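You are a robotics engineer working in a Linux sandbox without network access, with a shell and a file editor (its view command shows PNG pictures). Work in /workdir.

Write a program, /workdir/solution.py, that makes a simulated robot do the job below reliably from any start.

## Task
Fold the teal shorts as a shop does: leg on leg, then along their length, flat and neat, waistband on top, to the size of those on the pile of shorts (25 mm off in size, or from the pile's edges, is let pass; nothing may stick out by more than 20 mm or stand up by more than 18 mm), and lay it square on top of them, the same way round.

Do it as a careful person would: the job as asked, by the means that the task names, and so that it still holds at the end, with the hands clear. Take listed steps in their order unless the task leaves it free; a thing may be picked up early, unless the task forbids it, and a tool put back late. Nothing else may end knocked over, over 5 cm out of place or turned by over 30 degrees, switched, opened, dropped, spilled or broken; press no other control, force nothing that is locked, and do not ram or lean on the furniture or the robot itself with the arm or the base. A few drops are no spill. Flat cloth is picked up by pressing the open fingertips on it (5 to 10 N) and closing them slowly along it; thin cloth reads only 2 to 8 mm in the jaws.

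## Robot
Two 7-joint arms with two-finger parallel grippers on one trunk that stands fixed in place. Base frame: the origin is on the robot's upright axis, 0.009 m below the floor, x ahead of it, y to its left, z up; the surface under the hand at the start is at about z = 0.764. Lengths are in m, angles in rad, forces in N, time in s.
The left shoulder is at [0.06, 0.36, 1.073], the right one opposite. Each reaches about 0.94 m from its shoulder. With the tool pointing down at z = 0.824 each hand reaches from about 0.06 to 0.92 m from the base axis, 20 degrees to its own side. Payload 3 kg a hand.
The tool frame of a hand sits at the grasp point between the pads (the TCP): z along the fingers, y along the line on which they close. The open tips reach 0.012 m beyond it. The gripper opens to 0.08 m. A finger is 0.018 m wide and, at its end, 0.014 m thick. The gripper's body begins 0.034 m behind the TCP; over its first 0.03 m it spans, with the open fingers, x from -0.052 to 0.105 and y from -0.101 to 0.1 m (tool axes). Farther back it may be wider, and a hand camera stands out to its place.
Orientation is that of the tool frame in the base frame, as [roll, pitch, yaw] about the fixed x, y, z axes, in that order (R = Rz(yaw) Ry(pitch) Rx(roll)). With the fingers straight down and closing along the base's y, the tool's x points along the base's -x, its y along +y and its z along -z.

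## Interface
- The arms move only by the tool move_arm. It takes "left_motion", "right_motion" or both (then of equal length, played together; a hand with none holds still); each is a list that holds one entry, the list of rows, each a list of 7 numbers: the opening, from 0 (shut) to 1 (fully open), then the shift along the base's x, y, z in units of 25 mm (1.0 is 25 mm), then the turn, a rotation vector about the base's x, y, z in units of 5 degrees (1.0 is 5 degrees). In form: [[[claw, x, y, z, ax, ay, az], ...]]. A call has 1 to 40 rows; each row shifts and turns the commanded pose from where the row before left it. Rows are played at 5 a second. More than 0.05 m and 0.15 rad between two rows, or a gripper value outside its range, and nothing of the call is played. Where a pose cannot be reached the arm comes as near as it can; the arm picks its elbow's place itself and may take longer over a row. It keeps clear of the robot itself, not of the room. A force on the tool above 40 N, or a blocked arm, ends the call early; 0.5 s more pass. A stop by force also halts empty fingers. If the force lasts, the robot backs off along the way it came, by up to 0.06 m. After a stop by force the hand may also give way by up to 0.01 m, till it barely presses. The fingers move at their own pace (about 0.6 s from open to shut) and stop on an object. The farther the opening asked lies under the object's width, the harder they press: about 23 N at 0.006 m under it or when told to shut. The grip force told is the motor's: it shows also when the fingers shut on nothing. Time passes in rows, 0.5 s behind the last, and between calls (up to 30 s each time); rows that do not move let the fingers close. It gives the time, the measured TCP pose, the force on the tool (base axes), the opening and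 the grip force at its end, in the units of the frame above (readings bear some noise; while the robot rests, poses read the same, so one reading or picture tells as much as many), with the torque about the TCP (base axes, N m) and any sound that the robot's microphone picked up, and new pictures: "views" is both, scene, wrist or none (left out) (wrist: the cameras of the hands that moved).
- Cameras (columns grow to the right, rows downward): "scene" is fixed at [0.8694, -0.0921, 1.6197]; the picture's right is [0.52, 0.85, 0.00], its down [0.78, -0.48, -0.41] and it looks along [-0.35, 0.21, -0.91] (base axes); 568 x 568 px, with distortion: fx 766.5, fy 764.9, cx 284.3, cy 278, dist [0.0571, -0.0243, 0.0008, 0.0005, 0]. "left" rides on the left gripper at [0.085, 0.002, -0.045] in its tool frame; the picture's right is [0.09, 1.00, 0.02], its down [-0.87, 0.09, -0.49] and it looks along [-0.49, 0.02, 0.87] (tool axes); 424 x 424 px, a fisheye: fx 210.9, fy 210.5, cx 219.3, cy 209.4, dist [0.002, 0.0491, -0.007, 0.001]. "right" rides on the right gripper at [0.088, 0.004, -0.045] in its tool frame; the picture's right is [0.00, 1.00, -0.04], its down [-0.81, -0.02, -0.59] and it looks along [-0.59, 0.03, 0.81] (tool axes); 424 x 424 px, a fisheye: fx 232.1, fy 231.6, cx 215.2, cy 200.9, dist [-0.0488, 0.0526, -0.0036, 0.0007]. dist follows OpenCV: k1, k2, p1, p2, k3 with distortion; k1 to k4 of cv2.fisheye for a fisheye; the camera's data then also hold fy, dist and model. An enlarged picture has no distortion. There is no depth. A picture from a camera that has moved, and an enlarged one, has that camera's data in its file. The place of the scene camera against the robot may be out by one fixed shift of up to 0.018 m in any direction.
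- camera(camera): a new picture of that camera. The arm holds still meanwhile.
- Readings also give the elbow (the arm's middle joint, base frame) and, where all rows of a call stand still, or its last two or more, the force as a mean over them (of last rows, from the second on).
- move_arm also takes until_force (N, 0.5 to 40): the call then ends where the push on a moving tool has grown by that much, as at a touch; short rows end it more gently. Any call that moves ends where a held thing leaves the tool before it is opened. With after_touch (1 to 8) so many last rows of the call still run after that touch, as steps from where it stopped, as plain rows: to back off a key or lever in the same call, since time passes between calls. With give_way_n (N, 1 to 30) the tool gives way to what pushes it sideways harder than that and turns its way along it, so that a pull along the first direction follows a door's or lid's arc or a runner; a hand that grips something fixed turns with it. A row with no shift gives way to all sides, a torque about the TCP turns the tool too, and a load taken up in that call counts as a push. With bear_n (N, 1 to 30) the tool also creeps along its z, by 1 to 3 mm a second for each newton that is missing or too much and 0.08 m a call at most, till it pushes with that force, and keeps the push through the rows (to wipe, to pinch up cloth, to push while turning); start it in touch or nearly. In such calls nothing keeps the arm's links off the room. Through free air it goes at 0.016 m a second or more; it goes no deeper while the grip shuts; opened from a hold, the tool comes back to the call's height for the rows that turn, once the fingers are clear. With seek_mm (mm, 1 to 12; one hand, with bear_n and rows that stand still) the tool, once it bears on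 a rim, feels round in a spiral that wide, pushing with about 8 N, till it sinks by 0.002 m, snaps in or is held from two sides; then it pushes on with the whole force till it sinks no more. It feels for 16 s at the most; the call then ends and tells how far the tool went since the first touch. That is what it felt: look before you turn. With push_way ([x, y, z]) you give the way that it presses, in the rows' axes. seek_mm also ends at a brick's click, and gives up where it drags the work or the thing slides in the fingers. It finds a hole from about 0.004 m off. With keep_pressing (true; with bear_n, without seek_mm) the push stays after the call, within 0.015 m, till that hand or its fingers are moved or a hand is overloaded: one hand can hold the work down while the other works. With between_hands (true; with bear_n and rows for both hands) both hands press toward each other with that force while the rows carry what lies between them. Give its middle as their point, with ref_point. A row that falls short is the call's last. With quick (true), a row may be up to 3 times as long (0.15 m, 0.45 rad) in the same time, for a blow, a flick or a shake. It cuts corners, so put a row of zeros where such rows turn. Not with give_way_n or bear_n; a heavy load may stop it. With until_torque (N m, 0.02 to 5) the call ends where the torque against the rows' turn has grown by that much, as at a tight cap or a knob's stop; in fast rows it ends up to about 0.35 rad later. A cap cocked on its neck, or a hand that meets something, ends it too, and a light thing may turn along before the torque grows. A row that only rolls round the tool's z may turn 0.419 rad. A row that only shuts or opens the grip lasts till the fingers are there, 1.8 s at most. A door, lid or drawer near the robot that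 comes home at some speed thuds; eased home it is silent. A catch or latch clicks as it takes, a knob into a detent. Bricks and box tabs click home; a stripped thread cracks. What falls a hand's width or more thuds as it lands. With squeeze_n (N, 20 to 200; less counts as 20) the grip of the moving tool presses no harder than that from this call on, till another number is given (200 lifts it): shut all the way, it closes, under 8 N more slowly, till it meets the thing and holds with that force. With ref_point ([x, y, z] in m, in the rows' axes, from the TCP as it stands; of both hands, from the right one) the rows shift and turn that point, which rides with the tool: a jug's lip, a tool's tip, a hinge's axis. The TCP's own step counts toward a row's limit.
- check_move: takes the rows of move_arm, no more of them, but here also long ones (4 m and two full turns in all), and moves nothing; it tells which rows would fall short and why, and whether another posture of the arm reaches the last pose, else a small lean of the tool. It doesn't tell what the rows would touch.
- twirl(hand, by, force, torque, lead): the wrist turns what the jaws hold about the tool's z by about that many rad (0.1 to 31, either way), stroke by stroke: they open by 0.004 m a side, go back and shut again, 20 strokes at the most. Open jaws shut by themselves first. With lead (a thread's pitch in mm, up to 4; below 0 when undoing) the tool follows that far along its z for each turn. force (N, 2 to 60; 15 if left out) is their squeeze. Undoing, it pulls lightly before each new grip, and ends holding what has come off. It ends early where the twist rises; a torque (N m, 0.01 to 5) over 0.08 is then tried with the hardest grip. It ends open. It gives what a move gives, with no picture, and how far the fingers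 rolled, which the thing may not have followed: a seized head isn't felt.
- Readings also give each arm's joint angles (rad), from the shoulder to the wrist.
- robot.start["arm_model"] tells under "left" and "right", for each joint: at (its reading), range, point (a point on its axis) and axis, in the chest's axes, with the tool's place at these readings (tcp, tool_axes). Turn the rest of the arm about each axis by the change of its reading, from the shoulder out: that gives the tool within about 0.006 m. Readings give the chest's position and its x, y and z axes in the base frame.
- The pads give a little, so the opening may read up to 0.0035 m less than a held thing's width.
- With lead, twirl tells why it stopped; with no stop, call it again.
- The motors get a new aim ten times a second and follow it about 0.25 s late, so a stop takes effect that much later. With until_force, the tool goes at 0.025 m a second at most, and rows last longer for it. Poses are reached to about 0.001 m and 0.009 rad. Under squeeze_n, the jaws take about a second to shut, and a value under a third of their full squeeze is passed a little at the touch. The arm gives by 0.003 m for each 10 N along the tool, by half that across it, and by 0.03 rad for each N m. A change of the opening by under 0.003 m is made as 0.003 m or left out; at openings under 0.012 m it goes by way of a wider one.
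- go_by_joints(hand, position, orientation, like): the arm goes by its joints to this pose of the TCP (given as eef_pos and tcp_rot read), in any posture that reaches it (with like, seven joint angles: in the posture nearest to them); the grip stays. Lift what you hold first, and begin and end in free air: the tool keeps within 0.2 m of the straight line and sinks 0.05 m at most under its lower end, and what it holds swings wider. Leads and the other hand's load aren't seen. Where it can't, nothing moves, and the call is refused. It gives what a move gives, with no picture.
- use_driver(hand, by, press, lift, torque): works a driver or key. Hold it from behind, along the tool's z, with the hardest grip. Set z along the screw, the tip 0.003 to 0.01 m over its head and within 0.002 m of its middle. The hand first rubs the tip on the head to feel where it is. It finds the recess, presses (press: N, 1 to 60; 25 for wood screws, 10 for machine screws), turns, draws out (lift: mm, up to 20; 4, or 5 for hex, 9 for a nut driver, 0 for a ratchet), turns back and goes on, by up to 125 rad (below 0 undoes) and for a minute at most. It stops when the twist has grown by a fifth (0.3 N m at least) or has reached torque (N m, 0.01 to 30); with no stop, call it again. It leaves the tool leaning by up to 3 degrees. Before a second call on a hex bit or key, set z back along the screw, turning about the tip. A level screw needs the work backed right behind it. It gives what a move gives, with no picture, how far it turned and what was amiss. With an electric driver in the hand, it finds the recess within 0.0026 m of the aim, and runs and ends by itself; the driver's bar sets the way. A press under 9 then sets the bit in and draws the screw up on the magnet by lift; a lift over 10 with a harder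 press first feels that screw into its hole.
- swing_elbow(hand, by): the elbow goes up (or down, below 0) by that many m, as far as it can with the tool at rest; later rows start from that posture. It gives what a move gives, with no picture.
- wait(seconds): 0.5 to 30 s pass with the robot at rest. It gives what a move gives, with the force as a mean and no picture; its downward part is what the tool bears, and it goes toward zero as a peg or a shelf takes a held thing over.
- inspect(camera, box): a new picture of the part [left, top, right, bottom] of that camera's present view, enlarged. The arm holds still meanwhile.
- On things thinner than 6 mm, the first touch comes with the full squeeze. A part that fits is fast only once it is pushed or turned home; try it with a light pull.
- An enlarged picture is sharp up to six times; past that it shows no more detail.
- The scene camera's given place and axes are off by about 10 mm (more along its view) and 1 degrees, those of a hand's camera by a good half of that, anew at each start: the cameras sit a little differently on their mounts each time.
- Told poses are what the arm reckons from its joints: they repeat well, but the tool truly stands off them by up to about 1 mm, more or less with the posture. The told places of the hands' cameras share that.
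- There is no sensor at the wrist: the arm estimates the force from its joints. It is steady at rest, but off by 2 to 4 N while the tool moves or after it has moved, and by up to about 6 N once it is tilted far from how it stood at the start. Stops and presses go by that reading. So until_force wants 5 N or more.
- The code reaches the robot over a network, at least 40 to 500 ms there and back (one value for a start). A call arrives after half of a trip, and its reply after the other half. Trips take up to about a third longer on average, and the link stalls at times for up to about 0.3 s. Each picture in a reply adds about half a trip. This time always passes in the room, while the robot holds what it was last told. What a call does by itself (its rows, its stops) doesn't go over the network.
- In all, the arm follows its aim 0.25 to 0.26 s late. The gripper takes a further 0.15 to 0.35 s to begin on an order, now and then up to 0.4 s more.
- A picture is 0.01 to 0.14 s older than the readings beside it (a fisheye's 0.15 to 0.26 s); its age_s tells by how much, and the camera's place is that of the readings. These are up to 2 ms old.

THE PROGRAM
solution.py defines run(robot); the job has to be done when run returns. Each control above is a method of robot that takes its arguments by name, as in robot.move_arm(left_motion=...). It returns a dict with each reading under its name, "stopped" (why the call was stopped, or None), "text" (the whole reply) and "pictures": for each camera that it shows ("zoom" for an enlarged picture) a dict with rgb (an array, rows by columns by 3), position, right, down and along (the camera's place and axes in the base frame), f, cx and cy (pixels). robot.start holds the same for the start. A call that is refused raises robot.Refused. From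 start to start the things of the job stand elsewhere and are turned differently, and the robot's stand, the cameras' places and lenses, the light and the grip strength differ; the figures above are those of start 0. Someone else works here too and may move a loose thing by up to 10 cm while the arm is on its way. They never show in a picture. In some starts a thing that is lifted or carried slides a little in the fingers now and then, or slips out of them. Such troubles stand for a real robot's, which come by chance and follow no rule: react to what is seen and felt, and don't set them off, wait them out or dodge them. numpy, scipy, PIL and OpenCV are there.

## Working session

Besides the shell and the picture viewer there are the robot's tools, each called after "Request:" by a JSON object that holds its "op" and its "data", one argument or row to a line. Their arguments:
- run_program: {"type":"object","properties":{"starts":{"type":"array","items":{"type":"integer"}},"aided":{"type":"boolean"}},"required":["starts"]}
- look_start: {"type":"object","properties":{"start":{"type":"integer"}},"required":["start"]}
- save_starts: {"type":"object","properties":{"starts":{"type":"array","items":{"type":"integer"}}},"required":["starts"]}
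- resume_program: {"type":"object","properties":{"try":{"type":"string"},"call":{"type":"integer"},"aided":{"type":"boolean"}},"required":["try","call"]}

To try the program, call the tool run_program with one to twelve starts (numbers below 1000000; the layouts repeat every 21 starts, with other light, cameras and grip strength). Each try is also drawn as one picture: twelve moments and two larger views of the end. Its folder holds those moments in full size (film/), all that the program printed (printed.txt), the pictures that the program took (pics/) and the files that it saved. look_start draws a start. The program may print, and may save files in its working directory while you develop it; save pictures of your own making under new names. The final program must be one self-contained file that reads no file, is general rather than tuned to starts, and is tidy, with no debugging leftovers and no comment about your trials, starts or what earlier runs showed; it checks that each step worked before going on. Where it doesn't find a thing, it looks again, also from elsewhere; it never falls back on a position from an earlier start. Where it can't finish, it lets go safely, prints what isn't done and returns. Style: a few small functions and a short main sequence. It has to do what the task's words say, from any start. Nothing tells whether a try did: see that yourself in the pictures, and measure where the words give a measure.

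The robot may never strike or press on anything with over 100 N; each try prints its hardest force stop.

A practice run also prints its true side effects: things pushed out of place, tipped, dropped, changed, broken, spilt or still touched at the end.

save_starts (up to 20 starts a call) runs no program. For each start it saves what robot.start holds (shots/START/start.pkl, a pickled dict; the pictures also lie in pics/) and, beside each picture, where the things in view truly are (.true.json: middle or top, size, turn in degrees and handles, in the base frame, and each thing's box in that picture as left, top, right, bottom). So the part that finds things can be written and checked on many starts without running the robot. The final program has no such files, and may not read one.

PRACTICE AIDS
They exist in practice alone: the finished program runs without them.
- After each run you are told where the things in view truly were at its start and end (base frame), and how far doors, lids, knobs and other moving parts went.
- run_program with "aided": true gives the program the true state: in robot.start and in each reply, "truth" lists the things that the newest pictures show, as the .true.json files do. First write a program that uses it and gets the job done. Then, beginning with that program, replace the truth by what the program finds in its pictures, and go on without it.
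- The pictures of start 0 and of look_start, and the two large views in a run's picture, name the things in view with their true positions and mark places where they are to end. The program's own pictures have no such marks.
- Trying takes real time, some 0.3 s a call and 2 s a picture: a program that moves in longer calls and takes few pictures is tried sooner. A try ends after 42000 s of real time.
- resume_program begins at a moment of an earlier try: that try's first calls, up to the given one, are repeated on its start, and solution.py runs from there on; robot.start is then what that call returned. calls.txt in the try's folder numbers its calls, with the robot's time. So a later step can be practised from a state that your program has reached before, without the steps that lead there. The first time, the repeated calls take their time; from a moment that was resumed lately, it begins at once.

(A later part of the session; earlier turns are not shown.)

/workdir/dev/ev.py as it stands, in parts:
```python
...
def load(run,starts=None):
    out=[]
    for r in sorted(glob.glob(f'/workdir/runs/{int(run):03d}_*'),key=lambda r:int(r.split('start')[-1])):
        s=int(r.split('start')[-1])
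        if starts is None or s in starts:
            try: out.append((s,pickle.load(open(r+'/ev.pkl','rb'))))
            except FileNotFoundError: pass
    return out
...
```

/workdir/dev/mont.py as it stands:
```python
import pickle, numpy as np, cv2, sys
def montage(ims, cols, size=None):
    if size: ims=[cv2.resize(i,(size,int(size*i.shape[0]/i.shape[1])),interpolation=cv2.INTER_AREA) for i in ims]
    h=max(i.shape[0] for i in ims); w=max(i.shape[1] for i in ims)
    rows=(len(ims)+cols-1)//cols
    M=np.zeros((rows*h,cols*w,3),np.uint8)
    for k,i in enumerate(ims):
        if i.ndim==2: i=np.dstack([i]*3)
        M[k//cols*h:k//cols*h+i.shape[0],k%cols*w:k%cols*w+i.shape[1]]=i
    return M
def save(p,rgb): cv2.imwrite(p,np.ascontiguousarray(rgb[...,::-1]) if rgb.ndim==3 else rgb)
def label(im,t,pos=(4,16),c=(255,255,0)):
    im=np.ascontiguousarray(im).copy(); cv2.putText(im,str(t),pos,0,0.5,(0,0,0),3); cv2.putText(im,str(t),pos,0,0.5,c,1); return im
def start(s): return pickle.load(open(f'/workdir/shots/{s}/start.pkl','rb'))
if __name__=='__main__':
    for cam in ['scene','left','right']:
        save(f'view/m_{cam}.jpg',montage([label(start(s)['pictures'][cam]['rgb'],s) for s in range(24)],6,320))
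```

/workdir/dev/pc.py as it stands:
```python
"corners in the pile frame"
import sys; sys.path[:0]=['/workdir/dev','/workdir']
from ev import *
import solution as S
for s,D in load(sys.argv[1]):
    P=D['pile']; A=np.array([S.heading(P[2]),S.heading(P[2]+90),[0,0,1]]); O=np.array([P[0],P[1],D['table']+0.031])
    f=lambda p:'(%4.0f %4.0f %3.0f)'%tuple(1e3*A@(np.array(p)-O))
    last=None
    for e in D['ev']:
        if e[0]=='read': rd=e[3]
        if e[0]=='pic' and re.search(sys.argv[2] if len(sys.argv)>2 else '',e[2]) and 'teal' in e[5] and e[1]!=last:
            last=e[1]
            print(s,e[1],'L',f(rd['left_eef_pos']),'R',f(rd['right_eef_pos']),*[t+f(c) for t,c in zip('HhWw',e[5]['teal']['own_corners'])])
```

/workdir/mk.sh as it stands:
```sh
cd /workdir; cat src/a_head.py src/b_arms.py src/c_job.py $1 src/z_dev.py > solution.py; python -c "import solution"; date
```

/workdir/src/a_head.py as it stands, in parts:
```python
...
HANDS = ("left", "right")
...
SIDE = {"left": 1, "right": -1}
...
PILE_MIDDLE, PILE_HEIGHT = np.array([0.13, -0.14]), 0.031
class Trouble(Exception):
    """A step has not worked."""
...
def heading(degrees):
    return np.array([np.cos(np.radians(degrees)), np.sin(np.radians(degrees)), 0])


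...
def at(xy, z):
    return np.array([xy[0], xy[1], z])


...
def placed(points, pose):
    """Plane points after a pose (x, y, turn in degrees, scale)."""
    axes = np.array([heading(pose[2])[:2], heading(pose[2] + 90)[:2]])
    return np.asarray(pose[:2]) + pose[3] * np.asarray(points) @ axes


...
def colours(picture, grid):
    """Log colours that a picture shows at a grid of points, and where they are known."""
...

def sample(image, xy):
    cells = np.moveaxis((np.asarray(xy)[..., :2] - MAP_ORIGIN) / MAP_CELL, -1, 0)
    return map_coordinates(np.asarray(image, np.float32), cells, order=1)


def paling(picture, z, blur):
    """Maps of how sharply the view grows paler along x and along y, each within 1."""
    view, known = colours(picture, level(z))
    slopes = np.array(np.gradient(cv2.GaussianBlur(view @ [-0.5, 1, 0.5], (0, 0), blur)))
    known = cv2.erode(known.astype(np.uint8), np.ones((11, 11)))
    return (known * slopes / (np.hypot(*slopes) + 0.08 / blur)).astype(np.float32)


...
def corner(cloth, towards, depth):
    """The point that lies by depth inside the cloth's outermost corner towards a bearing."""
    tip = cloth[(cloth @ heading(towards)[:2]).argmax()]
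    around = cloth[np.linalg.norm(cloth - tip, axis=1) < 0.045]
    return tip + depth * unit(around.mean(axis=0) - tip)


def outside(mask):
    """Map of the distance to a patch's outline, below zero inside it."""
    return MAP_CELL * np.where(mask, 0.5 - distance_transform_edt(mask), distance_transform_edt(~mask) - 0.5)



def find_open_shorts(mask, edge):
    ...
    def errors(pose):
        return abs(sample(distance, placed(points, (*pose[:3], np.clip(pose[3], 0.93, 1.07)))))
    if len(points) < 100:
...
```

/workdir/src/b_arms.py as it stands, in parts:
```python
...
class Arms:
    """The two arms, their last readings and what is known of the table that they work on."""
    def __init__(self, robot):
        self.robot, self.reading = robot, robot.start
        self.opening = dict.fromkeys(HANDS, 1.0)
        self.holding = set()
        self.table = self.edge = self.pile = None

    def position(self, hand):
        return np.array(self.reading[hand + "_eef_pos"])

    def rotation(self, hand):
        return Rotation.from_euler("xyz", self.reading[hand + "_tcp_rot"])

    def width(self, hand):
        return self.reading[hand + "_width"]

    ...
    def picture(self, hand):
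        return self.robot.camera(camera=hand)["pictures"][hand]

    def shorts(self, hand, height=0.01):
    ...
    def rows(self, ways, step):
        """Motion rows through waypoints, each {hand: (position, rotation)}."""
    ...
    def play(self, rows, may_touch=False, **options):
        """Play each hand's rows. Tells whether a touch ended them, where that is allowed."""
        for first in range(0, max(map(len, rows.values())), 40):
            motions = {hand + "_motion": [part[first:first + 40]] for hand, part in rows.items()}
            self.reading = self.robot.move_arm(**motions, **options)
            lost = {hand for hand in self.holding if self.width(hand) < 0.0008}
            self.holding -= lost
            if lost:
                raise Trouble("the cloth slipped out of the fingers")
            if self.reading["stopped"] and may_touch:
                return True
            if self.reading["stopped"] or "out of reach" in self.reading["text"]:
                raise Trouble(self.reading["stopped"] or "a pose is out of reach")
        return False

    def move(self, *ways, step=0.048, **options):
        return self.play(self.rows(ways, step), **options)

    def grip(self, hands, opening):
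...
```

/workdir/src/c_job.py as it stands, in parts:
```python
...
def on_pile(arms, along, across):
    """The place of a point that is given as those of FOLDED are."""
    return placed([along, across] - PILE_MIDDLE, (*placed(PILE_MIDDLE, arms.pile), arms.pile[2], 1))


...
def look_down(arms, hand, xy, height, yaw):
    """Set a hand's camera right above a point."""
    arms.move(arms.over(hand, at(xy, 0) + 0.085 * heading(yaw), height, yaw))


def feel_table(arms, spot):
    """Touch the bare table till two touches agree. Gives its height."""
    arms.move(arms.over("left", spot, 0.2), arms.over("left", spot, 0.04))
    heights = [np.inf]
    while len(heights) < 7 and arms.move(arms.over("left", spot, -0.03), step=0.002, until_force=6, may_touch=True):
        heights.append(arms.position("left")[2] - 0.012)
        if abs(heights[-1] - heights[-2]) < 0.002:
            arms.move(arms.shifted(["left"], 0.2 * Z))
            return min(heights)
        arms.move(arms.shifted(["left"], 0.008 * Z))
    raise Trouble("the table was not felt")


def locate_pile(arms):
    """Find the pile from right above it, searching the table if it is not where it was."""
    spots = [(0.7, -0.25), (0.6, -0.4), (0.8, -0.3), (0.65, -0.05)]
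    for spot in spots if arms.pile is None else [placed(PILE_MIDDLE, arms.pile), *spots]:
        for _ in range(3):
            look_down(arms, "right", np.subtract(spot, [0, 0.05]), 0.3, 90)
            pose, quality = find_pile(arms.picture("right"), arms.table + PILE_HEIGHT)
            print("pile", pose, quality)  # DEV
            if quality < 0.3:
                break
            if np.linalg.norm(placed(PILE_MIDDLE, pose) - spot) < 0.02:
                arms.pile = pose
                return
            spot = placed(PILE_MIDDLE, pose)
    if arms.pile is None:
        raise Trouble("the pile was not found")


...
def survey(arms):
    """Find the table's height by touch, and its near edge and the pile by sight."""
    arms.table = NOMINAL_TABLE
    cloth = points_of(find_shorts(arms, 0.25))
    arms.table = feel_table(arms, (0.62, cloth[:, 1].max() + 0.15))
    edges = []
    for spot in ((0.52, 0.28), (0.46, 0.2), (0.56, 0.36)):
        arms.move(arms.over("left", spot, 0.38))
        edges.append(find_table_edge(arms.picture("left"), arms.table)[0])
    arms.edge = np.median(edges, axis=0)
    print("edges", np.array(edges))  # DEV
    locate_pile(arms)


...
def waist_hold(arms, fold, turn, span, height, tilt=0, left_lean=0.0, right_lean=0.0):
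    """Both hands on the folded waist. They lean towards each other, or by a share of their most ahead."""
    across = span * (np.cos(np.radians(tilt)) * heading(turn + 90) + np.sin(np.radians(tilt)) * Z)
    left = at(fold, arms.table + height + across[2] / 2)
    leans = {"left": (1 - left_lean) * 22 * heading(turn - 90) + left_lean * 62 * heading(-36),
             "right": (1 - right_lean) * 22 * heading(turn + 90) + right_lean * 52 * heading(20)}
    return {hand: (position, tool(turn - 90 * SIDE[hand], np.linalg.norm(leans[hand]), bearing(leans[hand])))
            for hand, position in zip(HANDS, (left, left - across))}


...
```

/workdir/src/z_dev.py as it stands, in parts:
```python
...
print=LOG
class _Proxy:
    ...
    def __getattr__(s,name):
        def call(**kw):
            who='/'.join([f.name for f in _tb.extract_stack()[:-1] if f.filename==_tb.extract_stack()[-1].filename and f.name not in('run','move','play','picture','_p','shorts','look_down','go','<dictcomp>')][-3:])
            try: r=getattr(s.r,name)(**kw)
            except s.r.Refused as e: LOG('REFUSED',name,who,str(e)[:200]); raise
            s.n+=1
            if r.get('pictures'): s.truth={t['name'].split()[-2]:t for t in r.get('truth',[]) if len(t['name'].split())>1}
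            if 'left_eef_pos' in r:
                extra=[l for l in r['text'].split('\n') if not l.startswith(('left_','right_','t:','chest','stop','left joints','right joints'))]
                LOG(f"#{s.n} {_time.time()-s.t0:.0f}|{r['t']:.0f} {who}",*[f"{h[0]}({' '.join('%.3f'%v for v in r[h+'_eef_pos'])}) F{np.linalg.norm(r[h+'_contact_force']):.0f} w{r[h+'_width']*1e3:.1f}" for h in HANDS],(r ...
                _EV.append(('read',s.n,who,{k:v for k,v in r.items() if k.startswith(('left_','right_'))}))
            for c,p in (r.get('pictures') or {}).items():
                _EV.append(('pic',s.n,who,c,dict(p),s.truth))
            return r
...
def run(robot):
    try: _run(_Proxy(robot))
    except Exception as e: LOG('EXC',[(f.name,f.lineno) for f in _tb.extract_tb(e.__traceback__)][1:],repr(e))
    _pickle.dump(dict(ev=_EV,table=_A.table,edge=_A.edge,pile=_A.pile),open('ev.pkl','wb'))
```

View /workdir/view/a.jpg

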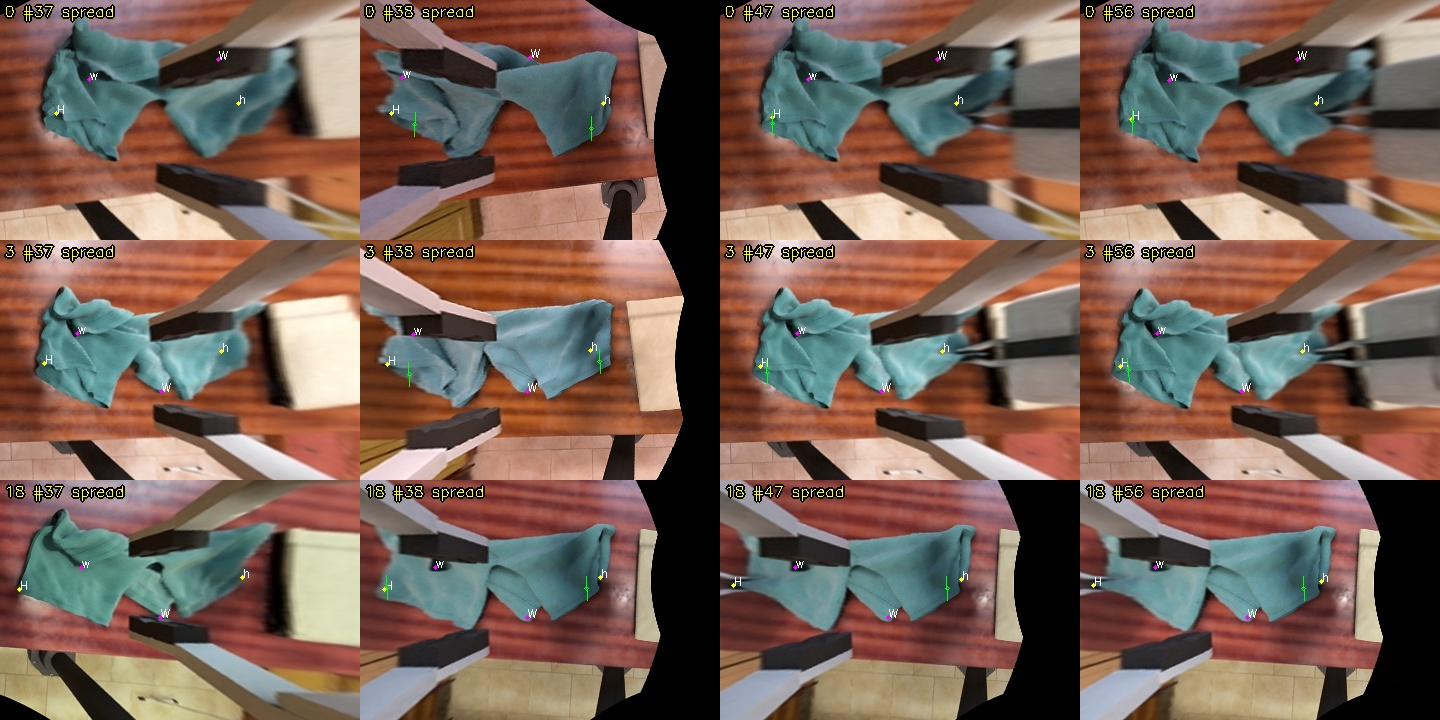

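```bash
cd /workdir && for r in 45 46 47 48; do echo == $r; python dev/pc.py $r 'lay_on|smooth' 2>&1 | tail -7; done; cat dev/ik.py | head -50
```

```text
== 45
1 1 L ( -19  -14 501) R ( -20 -173 500) H( -87 -276  56) h(  17 -276  39) W( -19 -186 501) w( -16 -187 515)
1 4 L (  99  -16 536) R ( 101 -173 521) H(  48 -240  68) h( 152 -229  51) W( 101 -186 523) w( 104 -188 537)
1 7 L ( 100  -15 546) R ( 100 -170 514) H(  58 -221  59) h( 150 -186  40) W( 100 -183 516) w( 104 -185 530)
1 10 L ( 190  -15 546) R ( 190 -170 513) H( 161 -223  60) h( 253 -192  45) W( 190 -183 515) w( 189 -184 530)
1 11 L ( 219  -15 468) R ( 220 -170 435) H( 172 -227   3) h( 248 -186   1) W( 220 -183 437) w( 220 -184 452)
1 12 L ( 101  -15 397) R ( 100 -174 382) H( 179 -230   9) h( 247 -188   1) W( 101 -186 382) w( 106 -189 396)
1 13 L (-210  -16  72) R (-211 -175  70) H( 169 -240   1) h( 217 -211  15) W(-209 -187  67) w(-198 -188  78)
== 46
1 20 L ( 115  402 465) R (  75  253 464) H(   9  145  18) h(  43  156  27) W(  76  250 455) w(  86  238 468)
1 21 L ( 325  345  19) R ( 284  197  19) H(-106  176 -124) h( -67  182 -129) W( 285  193   9) w( 296  180  21)
1 22 L ( -21  -17 530) R ( -21 -172 510) H( -52 -241  54) h(  10 -247  64) W( -13 -177 505) w( -14 -189 523)
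1 25 L ( 190  -15 520) R ( 191 -170 499) H( 120 -203  48) h( 185 -240  56) W( 199 -176 496) w( 194 -187 515)
1 26 L ( 220  -15 457) R ( 220 -172 445) H( 145 -209   3) h( 224 -257   4) W( 227 -177 442) w( 223 -189 461)
1 27 L ( 100  -16 390) R ( 100 -175 388) H( 143 -220  12) h( 228 -256  -1) W( 106 -179 382) w( 108 -191 400)
1 28 L (-208  -14  72) R (-210 -174  71) H( 132 -222  12) h( 196 -260  13) W(-208 -176  61) w(-195 -188  77)
== 47
1 2 L ( 169  377 499) R ( 133  248 499) H( 100  146  46) h( 159  162  34) W( 138  237 496) w( 148  235 509)
1 3 L ( -21  -16 520) R ( -20 -154 521) H( -81 -261  81) h(   6 -246  56) W( -15 -165 526) w( -14 -165 541)
1 6 L ( 192  -13 499) R ( 189 -152 499) H( 146 -186  53) h( 234 -258  40) W( 193 -163 506) w( 192 -162 521)
1 7 L ( 219  -16 451) R ( 220 -153 450) H( 174 -180   4) h( 265 -262  -6) W( 225 -164 457) w( 223 -163 472)
1 8 L ( 101  -15 400) R ( 102 -156 400) H( 150 -194   3) h( 249 -261 -10) W( 108 -166 404) w( 112 -168 419)
1 9 L (-210  -16  72) R (-211 -172  69) H( 148 -191   2) h( 213 -261  13) W(-209 -185  66) w(-198 -187  78)
== 48
1 23 L ( 116  401 468) R (  75  255 465) H( -13  136  19) h(  85  169   6) W(  71  240 466) w(  77  236 466)
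1 24 L ( 325  345  20) R ( 284  198  22) H(-103  168 -139) h( -66  177 -149) W( 281  182  22) w( 289  179  21)
1 25 L ( -22  -16 533) R ( -20 -171 506) H( -80 -235  41) h(  36 -225  36) W( -23 -186 509) w( -16 -190 513)
1 28 L ( 192  -15 519) R ( 191 -171 500) H( 151 -263  39) h( 236 -256  36) W( 188 -185 504) w( 194 -189 509)
1 29 L ( 221  -15 467) R ( 219 -172 454) H( 177 -274   2) h( 273 -269  -7) W( 216 -187 458) w( 223 -190 463)
1 30 L ( 100  -15 414) R ( 100 -173 405) H( 179 -279   1) h( 235 -281  -9) W( 100 -188 408) w( 106 -192 412)
1 31 L (-210  -15  71) R (-211 -173  71) H( 177 -281   2) h( 210 -279  16) W(-209 -187  73) w(-201 -189  73)
import sys; sys.path.insert(0,'/workdir/dev')
from lib import *
from scipy.optimize import least_squares
AM=pickle.load(open('/workdir/shots/0/start.pkl','rb'))['arm_model']; CH=np.array([0,0,1.073])
def rodr(a,t):
    K=np.array([[0,-a[2],a[1]],[a[2],0,-a[0]],[-a[1],a[0],0]]); return np.eye(3)+np.sin(t)*K+(1-np.cos(t))*K@K
def fk(h,q):
    m=AM[h]; R=np.eye(3); t=np.zeros(3); pts=[]; axs=[]
    for i in range(7):
        p=np.array(m['point'][i]); a=unit(m['axis'][i]); pts.append(R@p+t+CH); axs.append(R@a)
        Q=rodr(a,q[i]-m['at'][i]); t=t+R@(p-Q@p); R=R@Q
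    return R@np.array(m['tcp'])+t+CH, R@np.array(m['tool_axes']).T, np.array(pts), np.array(axs)
def ik(h,p,R,q0=None,it=80):
    m=AM[h]; lo,hi=np.array(m['range']).T; q=np.array(m['at'] if q0 is None else q0,float); R=R.as_matrix()
    for _ in range(it):
        P,M,pts,axs=fk(h,q); e=np.r_[p-P,0.3*Rot.from_matrix(R@M.T).as_rotvec()]
        if np.linalg.norm(e)<3e-4: break
        J=np.r_[np.cross(axs,P-pts).T,0.3*axs.T]
        for _ in range(2):
            d=J.T@np.linalg.solve(J@J.T+3e-4*np.eye(6),e); blk=((q<=lo)&(d<0))|((q>=hi)&(d>0)); J[:,blk]=0
        q=np.clip(q+d*min(1,0.3/(abs(d).max()+1e-9)),lo,hi)
    return q,np.linalg.norm(e)
if __name__=='__main__':
    for z in [0.765,0.81,0.9,1.0,1.1,1.2,1.3,1.4,1.5,1.6]:
        out=[]
        for pitch in [0,10,20,30,45,60,90]:
            q=None; r=0.4
            while 1:
                q,e=ik('left',np.array([0.06+r,0.36,z]),yawed(0,pitch),q)
                if e>1e-3 and (r>0.7 or q[3]<0.8): break
                r+=0.01
            out.append(round(r-0.01,2))
        print(z,out)
```

```bash
cd /workdir && python dev/ev.py 49 'f=lay_on' starts=[1,2,3,13,0,5] res=0.0017 cols=6 'x=(0.4,0.92)' 'y=(-0.5,0.05)' dz=0.037 'sl=[1,2]'
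```

```text
(no output)
```

View /workdir/view/a.jpg

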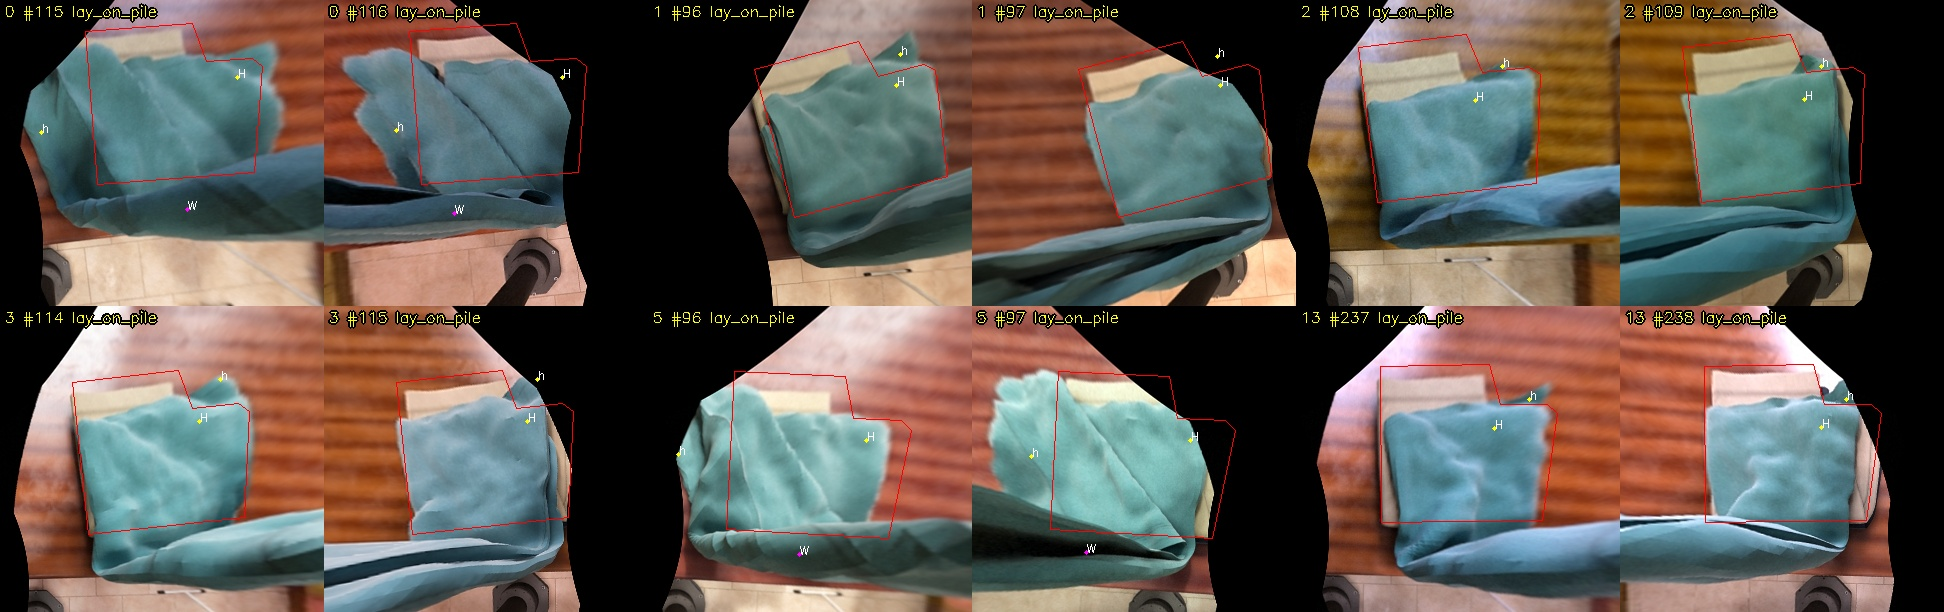

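```bash
cd /workdir && cp -r src src_049 && python - <<'E'
import re
def sub(path, a, b):
    s=open(path).read(); assert s.count(a)==1,(path,a,s.count(a)); open(path,'w').write(s.replace(a,b))
A,B,C='src/a_head.py','src/b_arms.py','src/c_job.py'
sub(A,'''def paling(picture, z, blur):''','''def slip_between(pictures, point):
    """How far the things around a point seem moved from one picture to another, and how alike they look."""
    grid = point + 0.001 * np.dstack([*np.indices((181, 181)) - 90, np.zeros((181, 181))])
    views = [colours(picture, grid)[0] for picture in pictures]
    first, second = (view - cv2.GaussianBlur(view, (0, 0), 8) for view in views)
    score = cv2.matchTemplate(second, first[40:-40, 40:-40], cv2.TM_CCOEFF_NORMED)
    return 0.001 * at(np.subtract(np.unravel_index(score.argmax(), score.shape), 40), 0), score.max()


def paling(picture, z, blur):''')
sub(A,'''distance_transform_edt(~mask) - 0.5)


''','''distance_transform_edt(~mask) - 0.5)

''')
sub(A,'''        return abs(sample(distance, placed(points, (*pose[:3], np.clip(pose[3], 0.93, 1.07)))))''',
'''        return abs(sample(distance, placed(points, (*pose[:3], np.clip(pose[3], 0.93, 1.07))), beyond=1))''')
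sub(A,'''def sample(image, xy):''','''def sample(image, xy, beyond=0):''')
sub(A,'''cells, order=1)''','''cells, order=1, cval=beyond)''')
sub(B,'''        self.holding = set()
''','''        self.camera_error = dict.fromkeys(HANDS, 0 * X)
        self.holding = set()
''')
sub(B,'''        return self.robot.camera(camera=hand)["pictures"][hand]
''','''        picture = self.robot.camera(camera=hand)["pictures"][hand]
        return {**picture, "position": picture["position"] - self.rotation(hand).apply(self.camera_error[hand])}
''')
sub(B,'''            if self.reading["stopped"] or "out of reach" in self.reading["text"]:
                raise Trouble(self.reading["stopped"] or "a pose is out of reach")
        return False

    def move(self, *ways, step=0.048, **options):
        return self.play(self.rows(ways, step), **options)
''','''            if self.reading["stopped"]:
                raise Trouble(self.reading["stopped"])
        return False

    def move(self, *ways, step=0.048, **options):
        """Go through waypoints. Tells whether a touch ended the move, where that is allowed."""
        if self.play(self.rows(ways, step), **options):
            return True
        if any(np.linalg.norm(self.position(hand) - goal) > 0.025 for hand, (goal, _) in ways[-1].items()):
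            raise Trouble("a pose is out of reach")
        return False
''')
sub(C,'''def feel_table(''','''def true_up_camera(arms, hand, point):
    """Correct the told place of a hand's camera by looking at one point with the hand turned both ways."""
    for _ in range(2):
        pictures = []
        for yaw in (-180 * SIDE[hand], 0):
            look_down(arms, hand, point, 0.28, -90 * SIDE[hand])
            look_down(arms, hand, point, 0.28, yaw)
            pictures.append(arms.picture(hand))
        slip, likeness = slip_between(pictures, point)
        print("camera", hand, slip / 2, likeness)  # DEV
        if likeness > 0.6:
            arms.camera_error[hand] = arms.camera_error[hand] + arms.rotation(hand).inv().apply(slip / 2)
            return


def feel_table(''')
sub(C,'''    edges = []
''','''    true_up_camera(arms, "left", at(corner(cloth, 150, 0.03), arms.table + 0.02))
    edges = []
''')
sub(C,'''    print("edges", np.array(edges))  # DEV
    locate_pile(arms)
''','''    locate_pile(arms)
    true_up_camera(arms, "right", at(on_pile(arms, 0.015, -0.255), arms.table + PILE_HEIGHT))
''')
sub(C,'''    leans = {"left": (1 - left_lean) * 22 * heading(turn - 90) + left_lean * 62 * heading(-36),
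             "right": (1 - right_lean) * 22 * heading(turn + 90) + right_lean * 52 * heading(20)}
''','''    leans = {"left": (1 - left_lean) * 22 * heading(turn - 90) + left_lean * 62 * heading(-36),
             "right": (1 - right_lean) * 22 * heading(turn + 90) + right_lean * 48 * heading(turn + 5)}
''')
sub('src/z_dev.py',"_EV.append(('pic',s.n,who,c,dict(p),s.truth))","_EV.append(('pic',s.n,who,c,dict(p,position=p['position']-_A.rotation(c).apply(_A.camera_error[c])) if c in HANDS else dict(p),s.truth))")
E
cat > src/restore.py <<'E'


def restore(robot, name):
    import pickle
    D = pickle.load(open(f'/workdir/runs/{name}/ev.pkl', 'rb'))
    arms = Arms(robot); arms.table, arms.edge, arms.pile = D['table'], D['edge'], D['pile']
    arms.camera_error = D.get('cam', arms.camera_error)
    for h in HANDS:
        if arms.width(h) < 0.013: arms.holding.add(h); arms.opening[h] = 0.0
        else: arms.opening[h] = min(1, arms.width(h) / 0.08)
    return arms, D
E
sed -i 's/pile=_A.pile)/pile=_A.pile,cam=_A.camera_error)/' src/z_dev.py
cat src/restore.py - > src/exp.py <<'E'


def run(robot):
    arms, D = restore(robot, '049_start3')
    span = 0.153
    def go(path, aside=0, yaw=0, **k):
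        ways = []
        for along, height, *rest in path:
            share = np.clip((height - 0.18) / 0.26, 0, 1)
            ways.append(waist_hold(arms, on_pile(arms, along, -0.013 + share * aside), arms.pile[2] + share * yaw, span, PILE_HEIGHT + height, *rest))
        arms.move(*ways, **{"step": 0.035, **k})
    def lay_on(tilt, aside, yaw, step):
        go([(-0.02, 0.53, 8, 0.9, 0.9), (0.0, 0.53, tilt, 1, 1)], aside, yaw)
        arms.robot.wait(seconds=0.5)
        arms.picture("scene")
        go([(0.19, 0.53, tilt, 1, 1), (0.2, 0.49, tilt, 1, 1), (0.19, 0.45, tilt, 1, 1)], aside, yaw, step=step, **({"quick": True} if step > 0.05 else {}))
        arms.picture("scene")
        go([(0.12, 0.42, tilt / 2, 0.9, 0.95), (0.02, 0.35, 0, 0.8, 0.85)], aside, yaw)
        arms.picture("right")
        go([(-0.1, 0.245, 0, 0.3, 0.3), (-0.195, 0.135), (-0.24, 0.07)], aside, yaw)
        arms.picture("scene")
        go([(-0.1, 0.25), (0.05, 0.42, 4, 0.6, 0.6), (0.08, 0.53, 8, 0.9, 0.9)], aside, yaw, step=0.045)
    lay_on(3, -0.03, -8, 0.048)
    lay_on(3, -0.03, -8, 0.096)
    lay_on(0, -0.02, -4, 0.065)
E
sh mk.sh src/exp.py
```

```text
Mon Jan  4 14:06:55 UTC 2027
```

Request:
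{"op": "resume_program", "data": {
  "try": "049_start3",
  "call": 109,
  "aided": true
}}

```text
start 3: the program ran to its end; ended at 230 s after 3 calls; force stops 0; side effects: teal shorts is still touched; picture: runs/050_start3/film.png
truly, at the start (base frame, m): teal shorts middle [0.692, 0.186, 0.792], its own corners (two of the hem, then the upper outer ends) [[0.642, 0.224, 0.761], [0.665, 0.115, 0.761], [0.643, 0.097, 0.785], [0.599, 0.226, 0.764]], the middle of its top edge [0.686, 0.1, 0.805], 19% lying open; folded beige shorts middle [0.673, -0.227, 0.783]; folded blue shorts middle [0.669, -0.233, 0.768]
truly, at the end (base frame, m): teal shorts middle [0.546, -0.252, 1.084], its own corners (two of the hem, then the upper outer ends) [[0.504, -0.337, 0.842], [0.574, -0.369, 0.83], [0.532, -0.295, 1.315], [0.536, -0.313, 1.318]], the middle of its top edge [0.538, -0.131, 1.323], 8% lying open
```

```bash
cd /workdir && cat runs/050_start3/log.txt | cut -c1-250; sed -i 's/arms.picture("scene")/arms.robot.camera(camera="scene")/' src/exp.py; sh mk.sh src/exp.py
```

```text
#1 22|229 lay_on l(0.532 -0.142 1.325) F2 w2.9 r(0.529 -0.295 1.316) F4 w4.6  
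#2 30|230 lay_on l(0.534 -0.142 1.325) F2 w2.9 r(0.530 -0.294 1.315) F4 w4.6  
EXC [('run', 758), ('lay_on', 750), ('picture', 277), ('rotation', 261)] KeyError('scene_tcp_rot')
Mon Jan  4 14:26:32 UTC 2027
```

Request:
{"op": "resume_program", "data": {
  "try": "049_start3",
  "call": 109,
  "aided": true
}}

```text
start 3: the program ran to its end; ended at 270 s after 30 calls; force stops 0; side effects: teal shorts is still touched; picture: runs/051_start3/film.png
truly, at the start (base frame, m): teal shorts middle [0.692, 0.186, 0.792], its own corners (two of the hem, then the upper outer ends) [[0.642, 0.224, 0.761], [0.665, 0.115, 0.761], [0.643, 0.097, 0.785], [0.599, 0.226, 0.764]], the middle of its top edge [0.686, 0.1, 0.805], 19% lying open; folded beige shorts middle [0.673, -0.227, 0.783]; folded blue shorts middle [0.669, -0.233, 0.768]
truly, at the end (base frame, m): teal shorts middle [0.62, -0.229, 1.079], its own corners (two of the hem, then the upper outer ends) [[0.579, -0.315, 0.839], [0.64, -0.333, 0.822], [0.619, -0.273, 1.309], [0.626, -0.291, 1.313]], the middle of its top edge [0.616, -0.114, 1.327], 8% lying open
```

```bash
cd /workdir; cat runs/051_start3/log.txt | cut -c1-250; python dev/pc.py 51; python dev/ev.py 51 'f=:right' res=0.0017 cols=6 'x=(0.4,0.92)' 'y=(-0.5,0.05)' dz=0.037
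```

```text
#1 24|229 lay_on l(0.532 -0.142 1.326) F0 w2.9 r(0.529 -0.295 1.315) F3 w4.6  
#2 32|230 lay_on l(0.534 -0.141 1.325) F2 w2.9 r(0.530 -0.294 1.316) F3 w4.6  
#4 48|232 lay_on l(0.724 -0.119 1.245) F1 w2.9 r(0.719 -0.272 1.237) F4 w4.6  
#6 71|234 lay_on l(0.553 -0.128 1.140) F2 w2.9 r(0.555 -0.281 1.141) F4 w4.6  
#8 123|239 lay_on l(0.292 -0.137 0.861) F4 w2.9 r(0.311 -0.289 0.861) F5 w4.6  
#10 166|242 lay_on l(0.613 -0.135 1.332) F2 w2.7 r(0.606 -0.284 1.310) F4 w4.6  
#11 179|244 lay_on l(0.534 -0.140 1.325) F2 w2.7 r(0.529 -0.293 1.316) F4 w4.6  
#12 187|245 lay_on l(0.534 -0.141 1.323) F2 w2.7 r(0.529 -0.293 1.316) F4 w4.6  
#14 201|247 lay_on l(0.723 -0.120 1.244) F2 w2.7 r(0.718 -0.273 1.236) F5 w4.6  
#16 223|249 lay_on l(0.552 -0.128 1.140) F3 w2.9 r(0.555 -0.282 1.141) F4 w4.6  
#18 257|252 lay_on l(0.292 -0.138 0.861) F3 w2.9 r(0.311 -0.289 0.862) F3 w4.4  ['right hand out of reach, approached as far as the arm can: row 13 (row 13: joint 4 at its end (1 is at the shoulder); short by 0.003 m and 0.0 rad)']
#20 297|256 lay_on l(0.613 -0.133 1.332) F2 w2.7 r(0.609 -0.283 1.311) F4 w4.4  
#21 306|258 lay_on l(0.530 -0.132 1.321) F1 w2.7 r(0.537 -0.284 1.321) F4 w4.4  
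#22 314|259 lay_on l(0.532 -0.131 1.320) F2 w2.7 r(0.538 -0.283 1.320) F4 w4.4  
#24 329|260 lay_on l(0.724 -0.109 1.239) F1 w2.7 r(0.729 -0.263 1.240) F3 w4.4  
#26 354|263 lay_on l(0.551 -0.122 1.141) F2 w2.7 r(0.560 -0.275 1.141) F4 w4.4  
#28 388|266 lay_on l(0.292 -0.138 0.860) F4 w2.7 r(0.310 -0.289 0.861) F2 w4.3  
#30 426|270 lay_on l(0.613 -0.123 1.331) F1 w2.7 r(0.617 -0.274 1.310) F5 w4.3  
3 3 L (  -3  -40 534) R ( -23 -192 525) H( -83 -246  56) h(  -5 -272  39) W( -21 -192 525) w( -19 -211 528)
3 5 L ( 188  -39 454) R ( 167 -191 446) H( 191 -231   2) h( 230 -285 -27) W( 169 -191 446) w( 171 -210 450)
3 7 L (  18  -29 350) R (   3 -182 350) H( 189 -232   1) h( 233 -285 -30) W(   5 -183 350) w(   9 -201 352)
3 9 L (-243  -10  70) R (-240 -164  70) H( 147 -242   2) h( 192 -293  12) W(-239 -162  68) w(-234 -181  61)
3 13 L (  -2  -40 533) R ( -24 -191 525) H( -16 -232  56) h(  38 -292  46) W( -22 -191 525) w( -20 -210 529)
3 15 L ( 188  -40 454) R ( 167 -191 446) H( 229 -238  -2) h( 221 -290 -29) W( 168 -191 446) w( 171 -210 450)
3 17 L (  17  -29 349) R (   3 -182 350) H( 195 -233   2) h( 235 -295 -25) W(   4 -183 350) w(   8 -201 352)
3 19 L (-243  -11  70) R (-240 -164  71) H( 153 -239   3) h( 190 -299  11) W(-239 -162  69) w(-233 -180  63)
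3 23 L (  -3  -30 529) R ( -13 -182 530) H( -51 -215  60) h( -51 -260  47) W( -11 -182 529) w(  -8 -201 533)
3 25 L ( 190  -29 449) R ( 178 -182 449) H( 218 -223   2) h( 212 -285 -28) W( 180 -183 449) w( 184 -201 453)
3 27 L (  17  -23 350) R (   9 -176 350) H( 194 -221   1) h( 220 -287 -29) W(  12 -177 350) w(  17 -194 352)
3 29 L (-243  -11  70) R (-241 -163  70) H( 163 -231   1) h( 206 -273  12) W(-240 -162  67) w(-232 -179  61)
```

View /workdir/view/a.jpg

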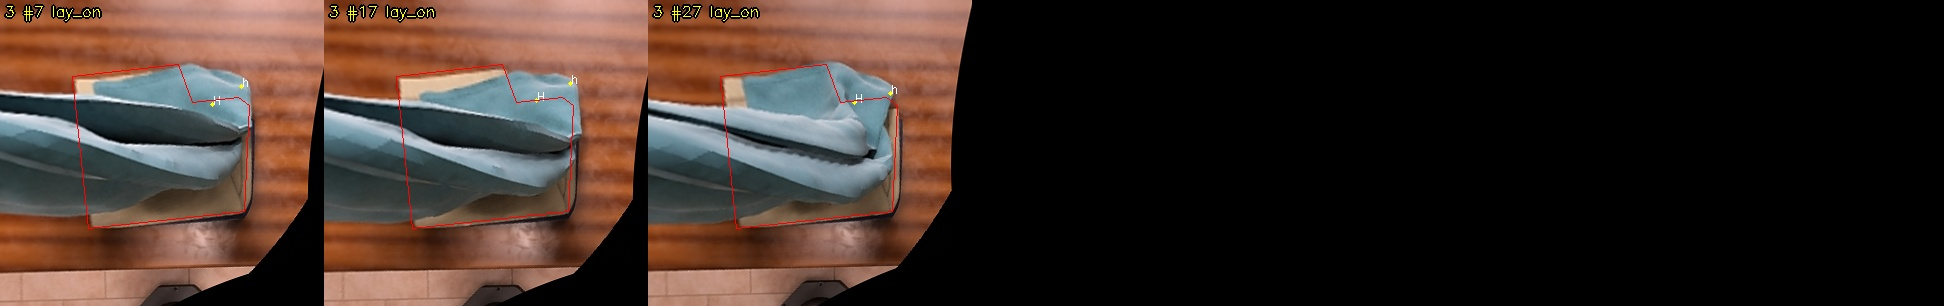

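```bash
cd /workdir && cat src/restore.py - > src/exp.py <<'E'


def run(robot):
    arms, D = restore(robot, '049_start3')
    span = 0.153
    def go(path, aside=0, yaw=0, **k):
        ways = []
        for along, height, *rest in path:
            share = np.clip((height - 0.1) / 0.35, 0, 1)
            ways.append(waist_hold(arms, on_pile(arms, along, -0.013 + share * aside), arms.pile[2] + share * yaw, span, PILE_HEIGHT + height, *rest))
        arms.move(*ways, **{"step": 0.04, **k})
    def lay_on(tilt, aside, yaw, step, far):
        go([(-0.02, 0.53, tilt, 0.9, 0.9), (0.0, 0.53, tilt, 1, 1)], aside, yaw)
        arms.robot.wait(seconds=1.5)
        arms.robot.camera(camera="scene")
        go([(far, 0.53, tilt, 1, 1), (far + 0.01, 0.5, tilt, 1, 1), (far, 0.46, tilt, 1, 1)], aside, yaw, step=step, **({"quick": True} if step > 0.05 else {}))
        arms.picture("right")
        go([(0.11, 0.43, tilt, 0.9, 0.95), (0.0, 0.35, 0.7 * tilt, 0.8, 0.85)], aside, yaw)
        arms.picture("right")
        go([(-0.1, 0.245, 0.4 * tilt, 0.3, 0.3)], aside, yaw)
        arms.picture("left")
        go([(-0.19, 0.135), (-0.22, 0.07)], aside, yaw)
        arms.picture("left"); arms.picture("right")
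        go([(-0.1, 0.25), (0.05, 0.42, 8, 0.6, 0.6), (0.08, 0.53, 10, 0.9, 0.9)], aside, yaw, step=0.045)
    lay_on(10, -0.07, -10, 0.048, 0.19)
    lay_on(10, -0.07, -6, 0.075, 0.22)
    lay_on(14, -0.085, -6, 0.048, 0.23)
E
sh mk.sh src/exp.py
```

```text
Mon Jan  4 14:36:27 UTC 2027
```

Request:
{"op": "resume_program", "data": {
  "try": "049_start3",
  "call": 109,
  "aided": true
}}

```text
start 3: the program ran to its end; ended at 274 s after 39 calls; force stops 0; side effects: teal shorts is still touched; picture: runs/052_start3/film.png
truly, at the start (base frame, m): teal shorts middle [0.692, 0.186, 0.792], its own corners (two of the hem, then the upper outer ends) [[0.642, 0.224, 0.761], [0.665, 0.115, 0.761], [0.643, 0.097, 0.785], [0.599, 0.226, 0.764]], the middle of its top edge [0.686, 0.1, 0.805], 19% lying open; folded beige shorts middle [0.673, -0.227, 0.783]; folded blue shorts middle [0.669, -0.233, 0.768]
truly, at the end (base frame, m): teal shorts middle [0.623, -0.291, 1.079], its own corners (two of the hem, then the upper outer ends) [[0.574, -0.383, 0.84], [0.611, -0.379, 0.822], [0.622, -0.338, 1.307], [0.628, -0.357, 1.309]], the middle of its top edge [0.623, -0.179, 1.331], 9% lying open
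```

```bash
cd /workdir; grep -E 'reach|EXC' runs/052_start3/log.txt | cut -c1-250; python dev/pc.py 52; python dev/ev.py 52 'f=:(right|left)' res=0.0017 cols=5 'x=(0.4,0.92)' 'y=(-0.5,0.05)' dz=0.037
```

```text
3 3 L (  -4  -81 544) R ( -28 -229 516) H( -66 -268  45) h(  27 -274  28) W( -26 -231 516) w( -25 -249 519)
3 5 L ( 186  -80 475) R ( 160 -229 448) H( 212 -273  -5) h( 237 -290 -27) W( 162 -229 448) w( 164 -248 451)
3 7 L (  -2  -60 359) R ( -21 -211 340) H( 204 -273   0) h( 241 -297 -18) W( -19 -211 339) w( -16 -231 341)
3 9 L (-103  -38 250) R (-113 -190 240) H( 196 -276   1) h( 235 -302  -4) W(-111 -190 238) w(-106 -209 235)
3 11 L (-224  -10  70) R (-223 -163  70) H( 172 -286   1) h( 203 -308   4) W(-221 -162  67) w(-216 -181  60)
3 12 L (-224  -10  70) R (-223 -163  70) H( 172 -286   1) h( 203 -308   3) W(-221 -162  67) w(-216 -181  61)
3 16 L (  -3  -80 544) R ( -19 -229 516) H( -79 -269  47) h( -20 -271  28) W( -17 -230 515) w( -14 -248 519)
3 18 L ( 216  -80 473) R ( 201 -229 447) H( 212 -274 -14) h( 243 -294 -27) W( 203 -231 447) w( 206 -249 451)
3 20 L (  -2  -60 359) R ( -14 -213 340) H( 214 -276 -13) h( 252 -300 -21) W( -12 -213 339) w(  -8 -233 342)
3 22 L (-103  -39 250) R (-110 -192 239) H( 211 -279  -8) h( 245 -301 -21) W(-108 -192 238) w(-102 -210 234)
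3 24 L (-222  -10  70) R (-222 -163  70) H( 183 -291   0) h( 207 -308   1) W(-221 -162  67) w(-216 -181  61)
3 25 L (-222  -10  70) R (-222 -163  70) H( 183 -291   0) h( 207 -308   0) W(-221 -162  68) w(-215 -181  61)
3 29 L (  -4  -96 548) R ( -19 -242 511) H( -74 -266  41) h(   7 -272  24) W( -16 -242 511) w( -13 -261 514)
3 31 L ( 229  -95 477) R ( 214 -242 441) H( 154 -271   6) h( 222 -262 -20) W( 216 -241 440) w( 219 -260 444)
3 33 L (  -3  -70 364) R ( -14 -221 336) H( 156 -276   1) h( 224 -267 -17) W( -12 -222 335) w(  -8 -241 337)
3 35 L (-101  -45 253) R (-109 -198 238) H( 157 -277   1) h( 230 -284  -6) W(-107 -198 235) w(-101 -217 232)
3 37 L (-222   -9  69) R (-222 -163  70) H( 157 -279   1) h( 212 -290  13) W(-222 -162  67) w(-216 -181  60)
3 38 L (-222   -9  69) R (-222 -163  70) H( 157 -279   1) h( 212 -290  13) W(-222 -162  67) w(-216 -181  60)
```

View /workdir/view/a.jpg

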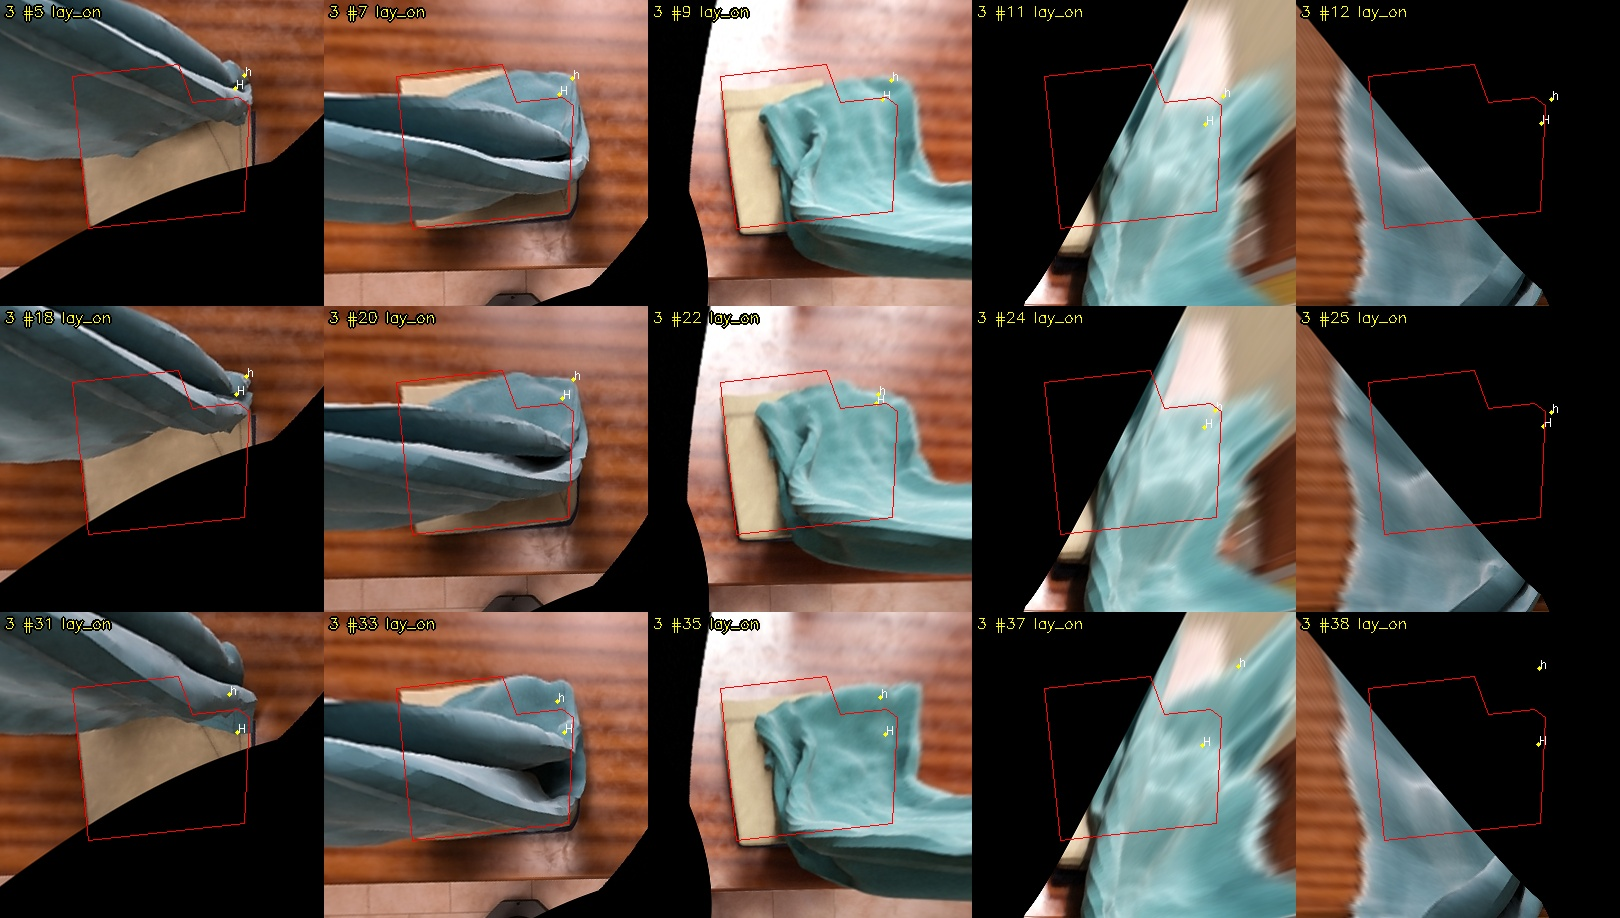

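```bash
cd /workdir && cat > /tmp/a.py <<'E'
import sys; sys.path[:0]=['/workdir/dev','/workdir']
from ev import *
n=0
for run in range(20,50):
  try: L=load(run)
  except Exception as e: continue
  for s,D in L:
    P=[e for e in D['ev'] if e[0]=='pic']; n+=1
    b=[(e[1],np.array(e[5]['beige']['centre'])) for e in P if 'beige' in e[5]]
    for (i,p),(j,q) in zip(b,b[1:]):
        if np.linalg.norm(p-q)>0.006: print(run,s,'beige',i,j,np.round(q-p,3))
    k=next((k for k,e in enumerate(D['ev']) if e[0]=='pinch'),0)
    b=[(e[1],np.array(e[5]['teal']['centre'])) for e in D['ev'][:k] if e[0]=='pic' and 'teal' in e[5]]
    for (i,p),(j,q) in zip(b,b[1:]):
        if np.linalg.norm(p-q)>0.01: print(run,s,'teal',i,j,np.round(q-p,3))
print(n)
E
python /tmp/a.py | tail -20
```

```text
72
```

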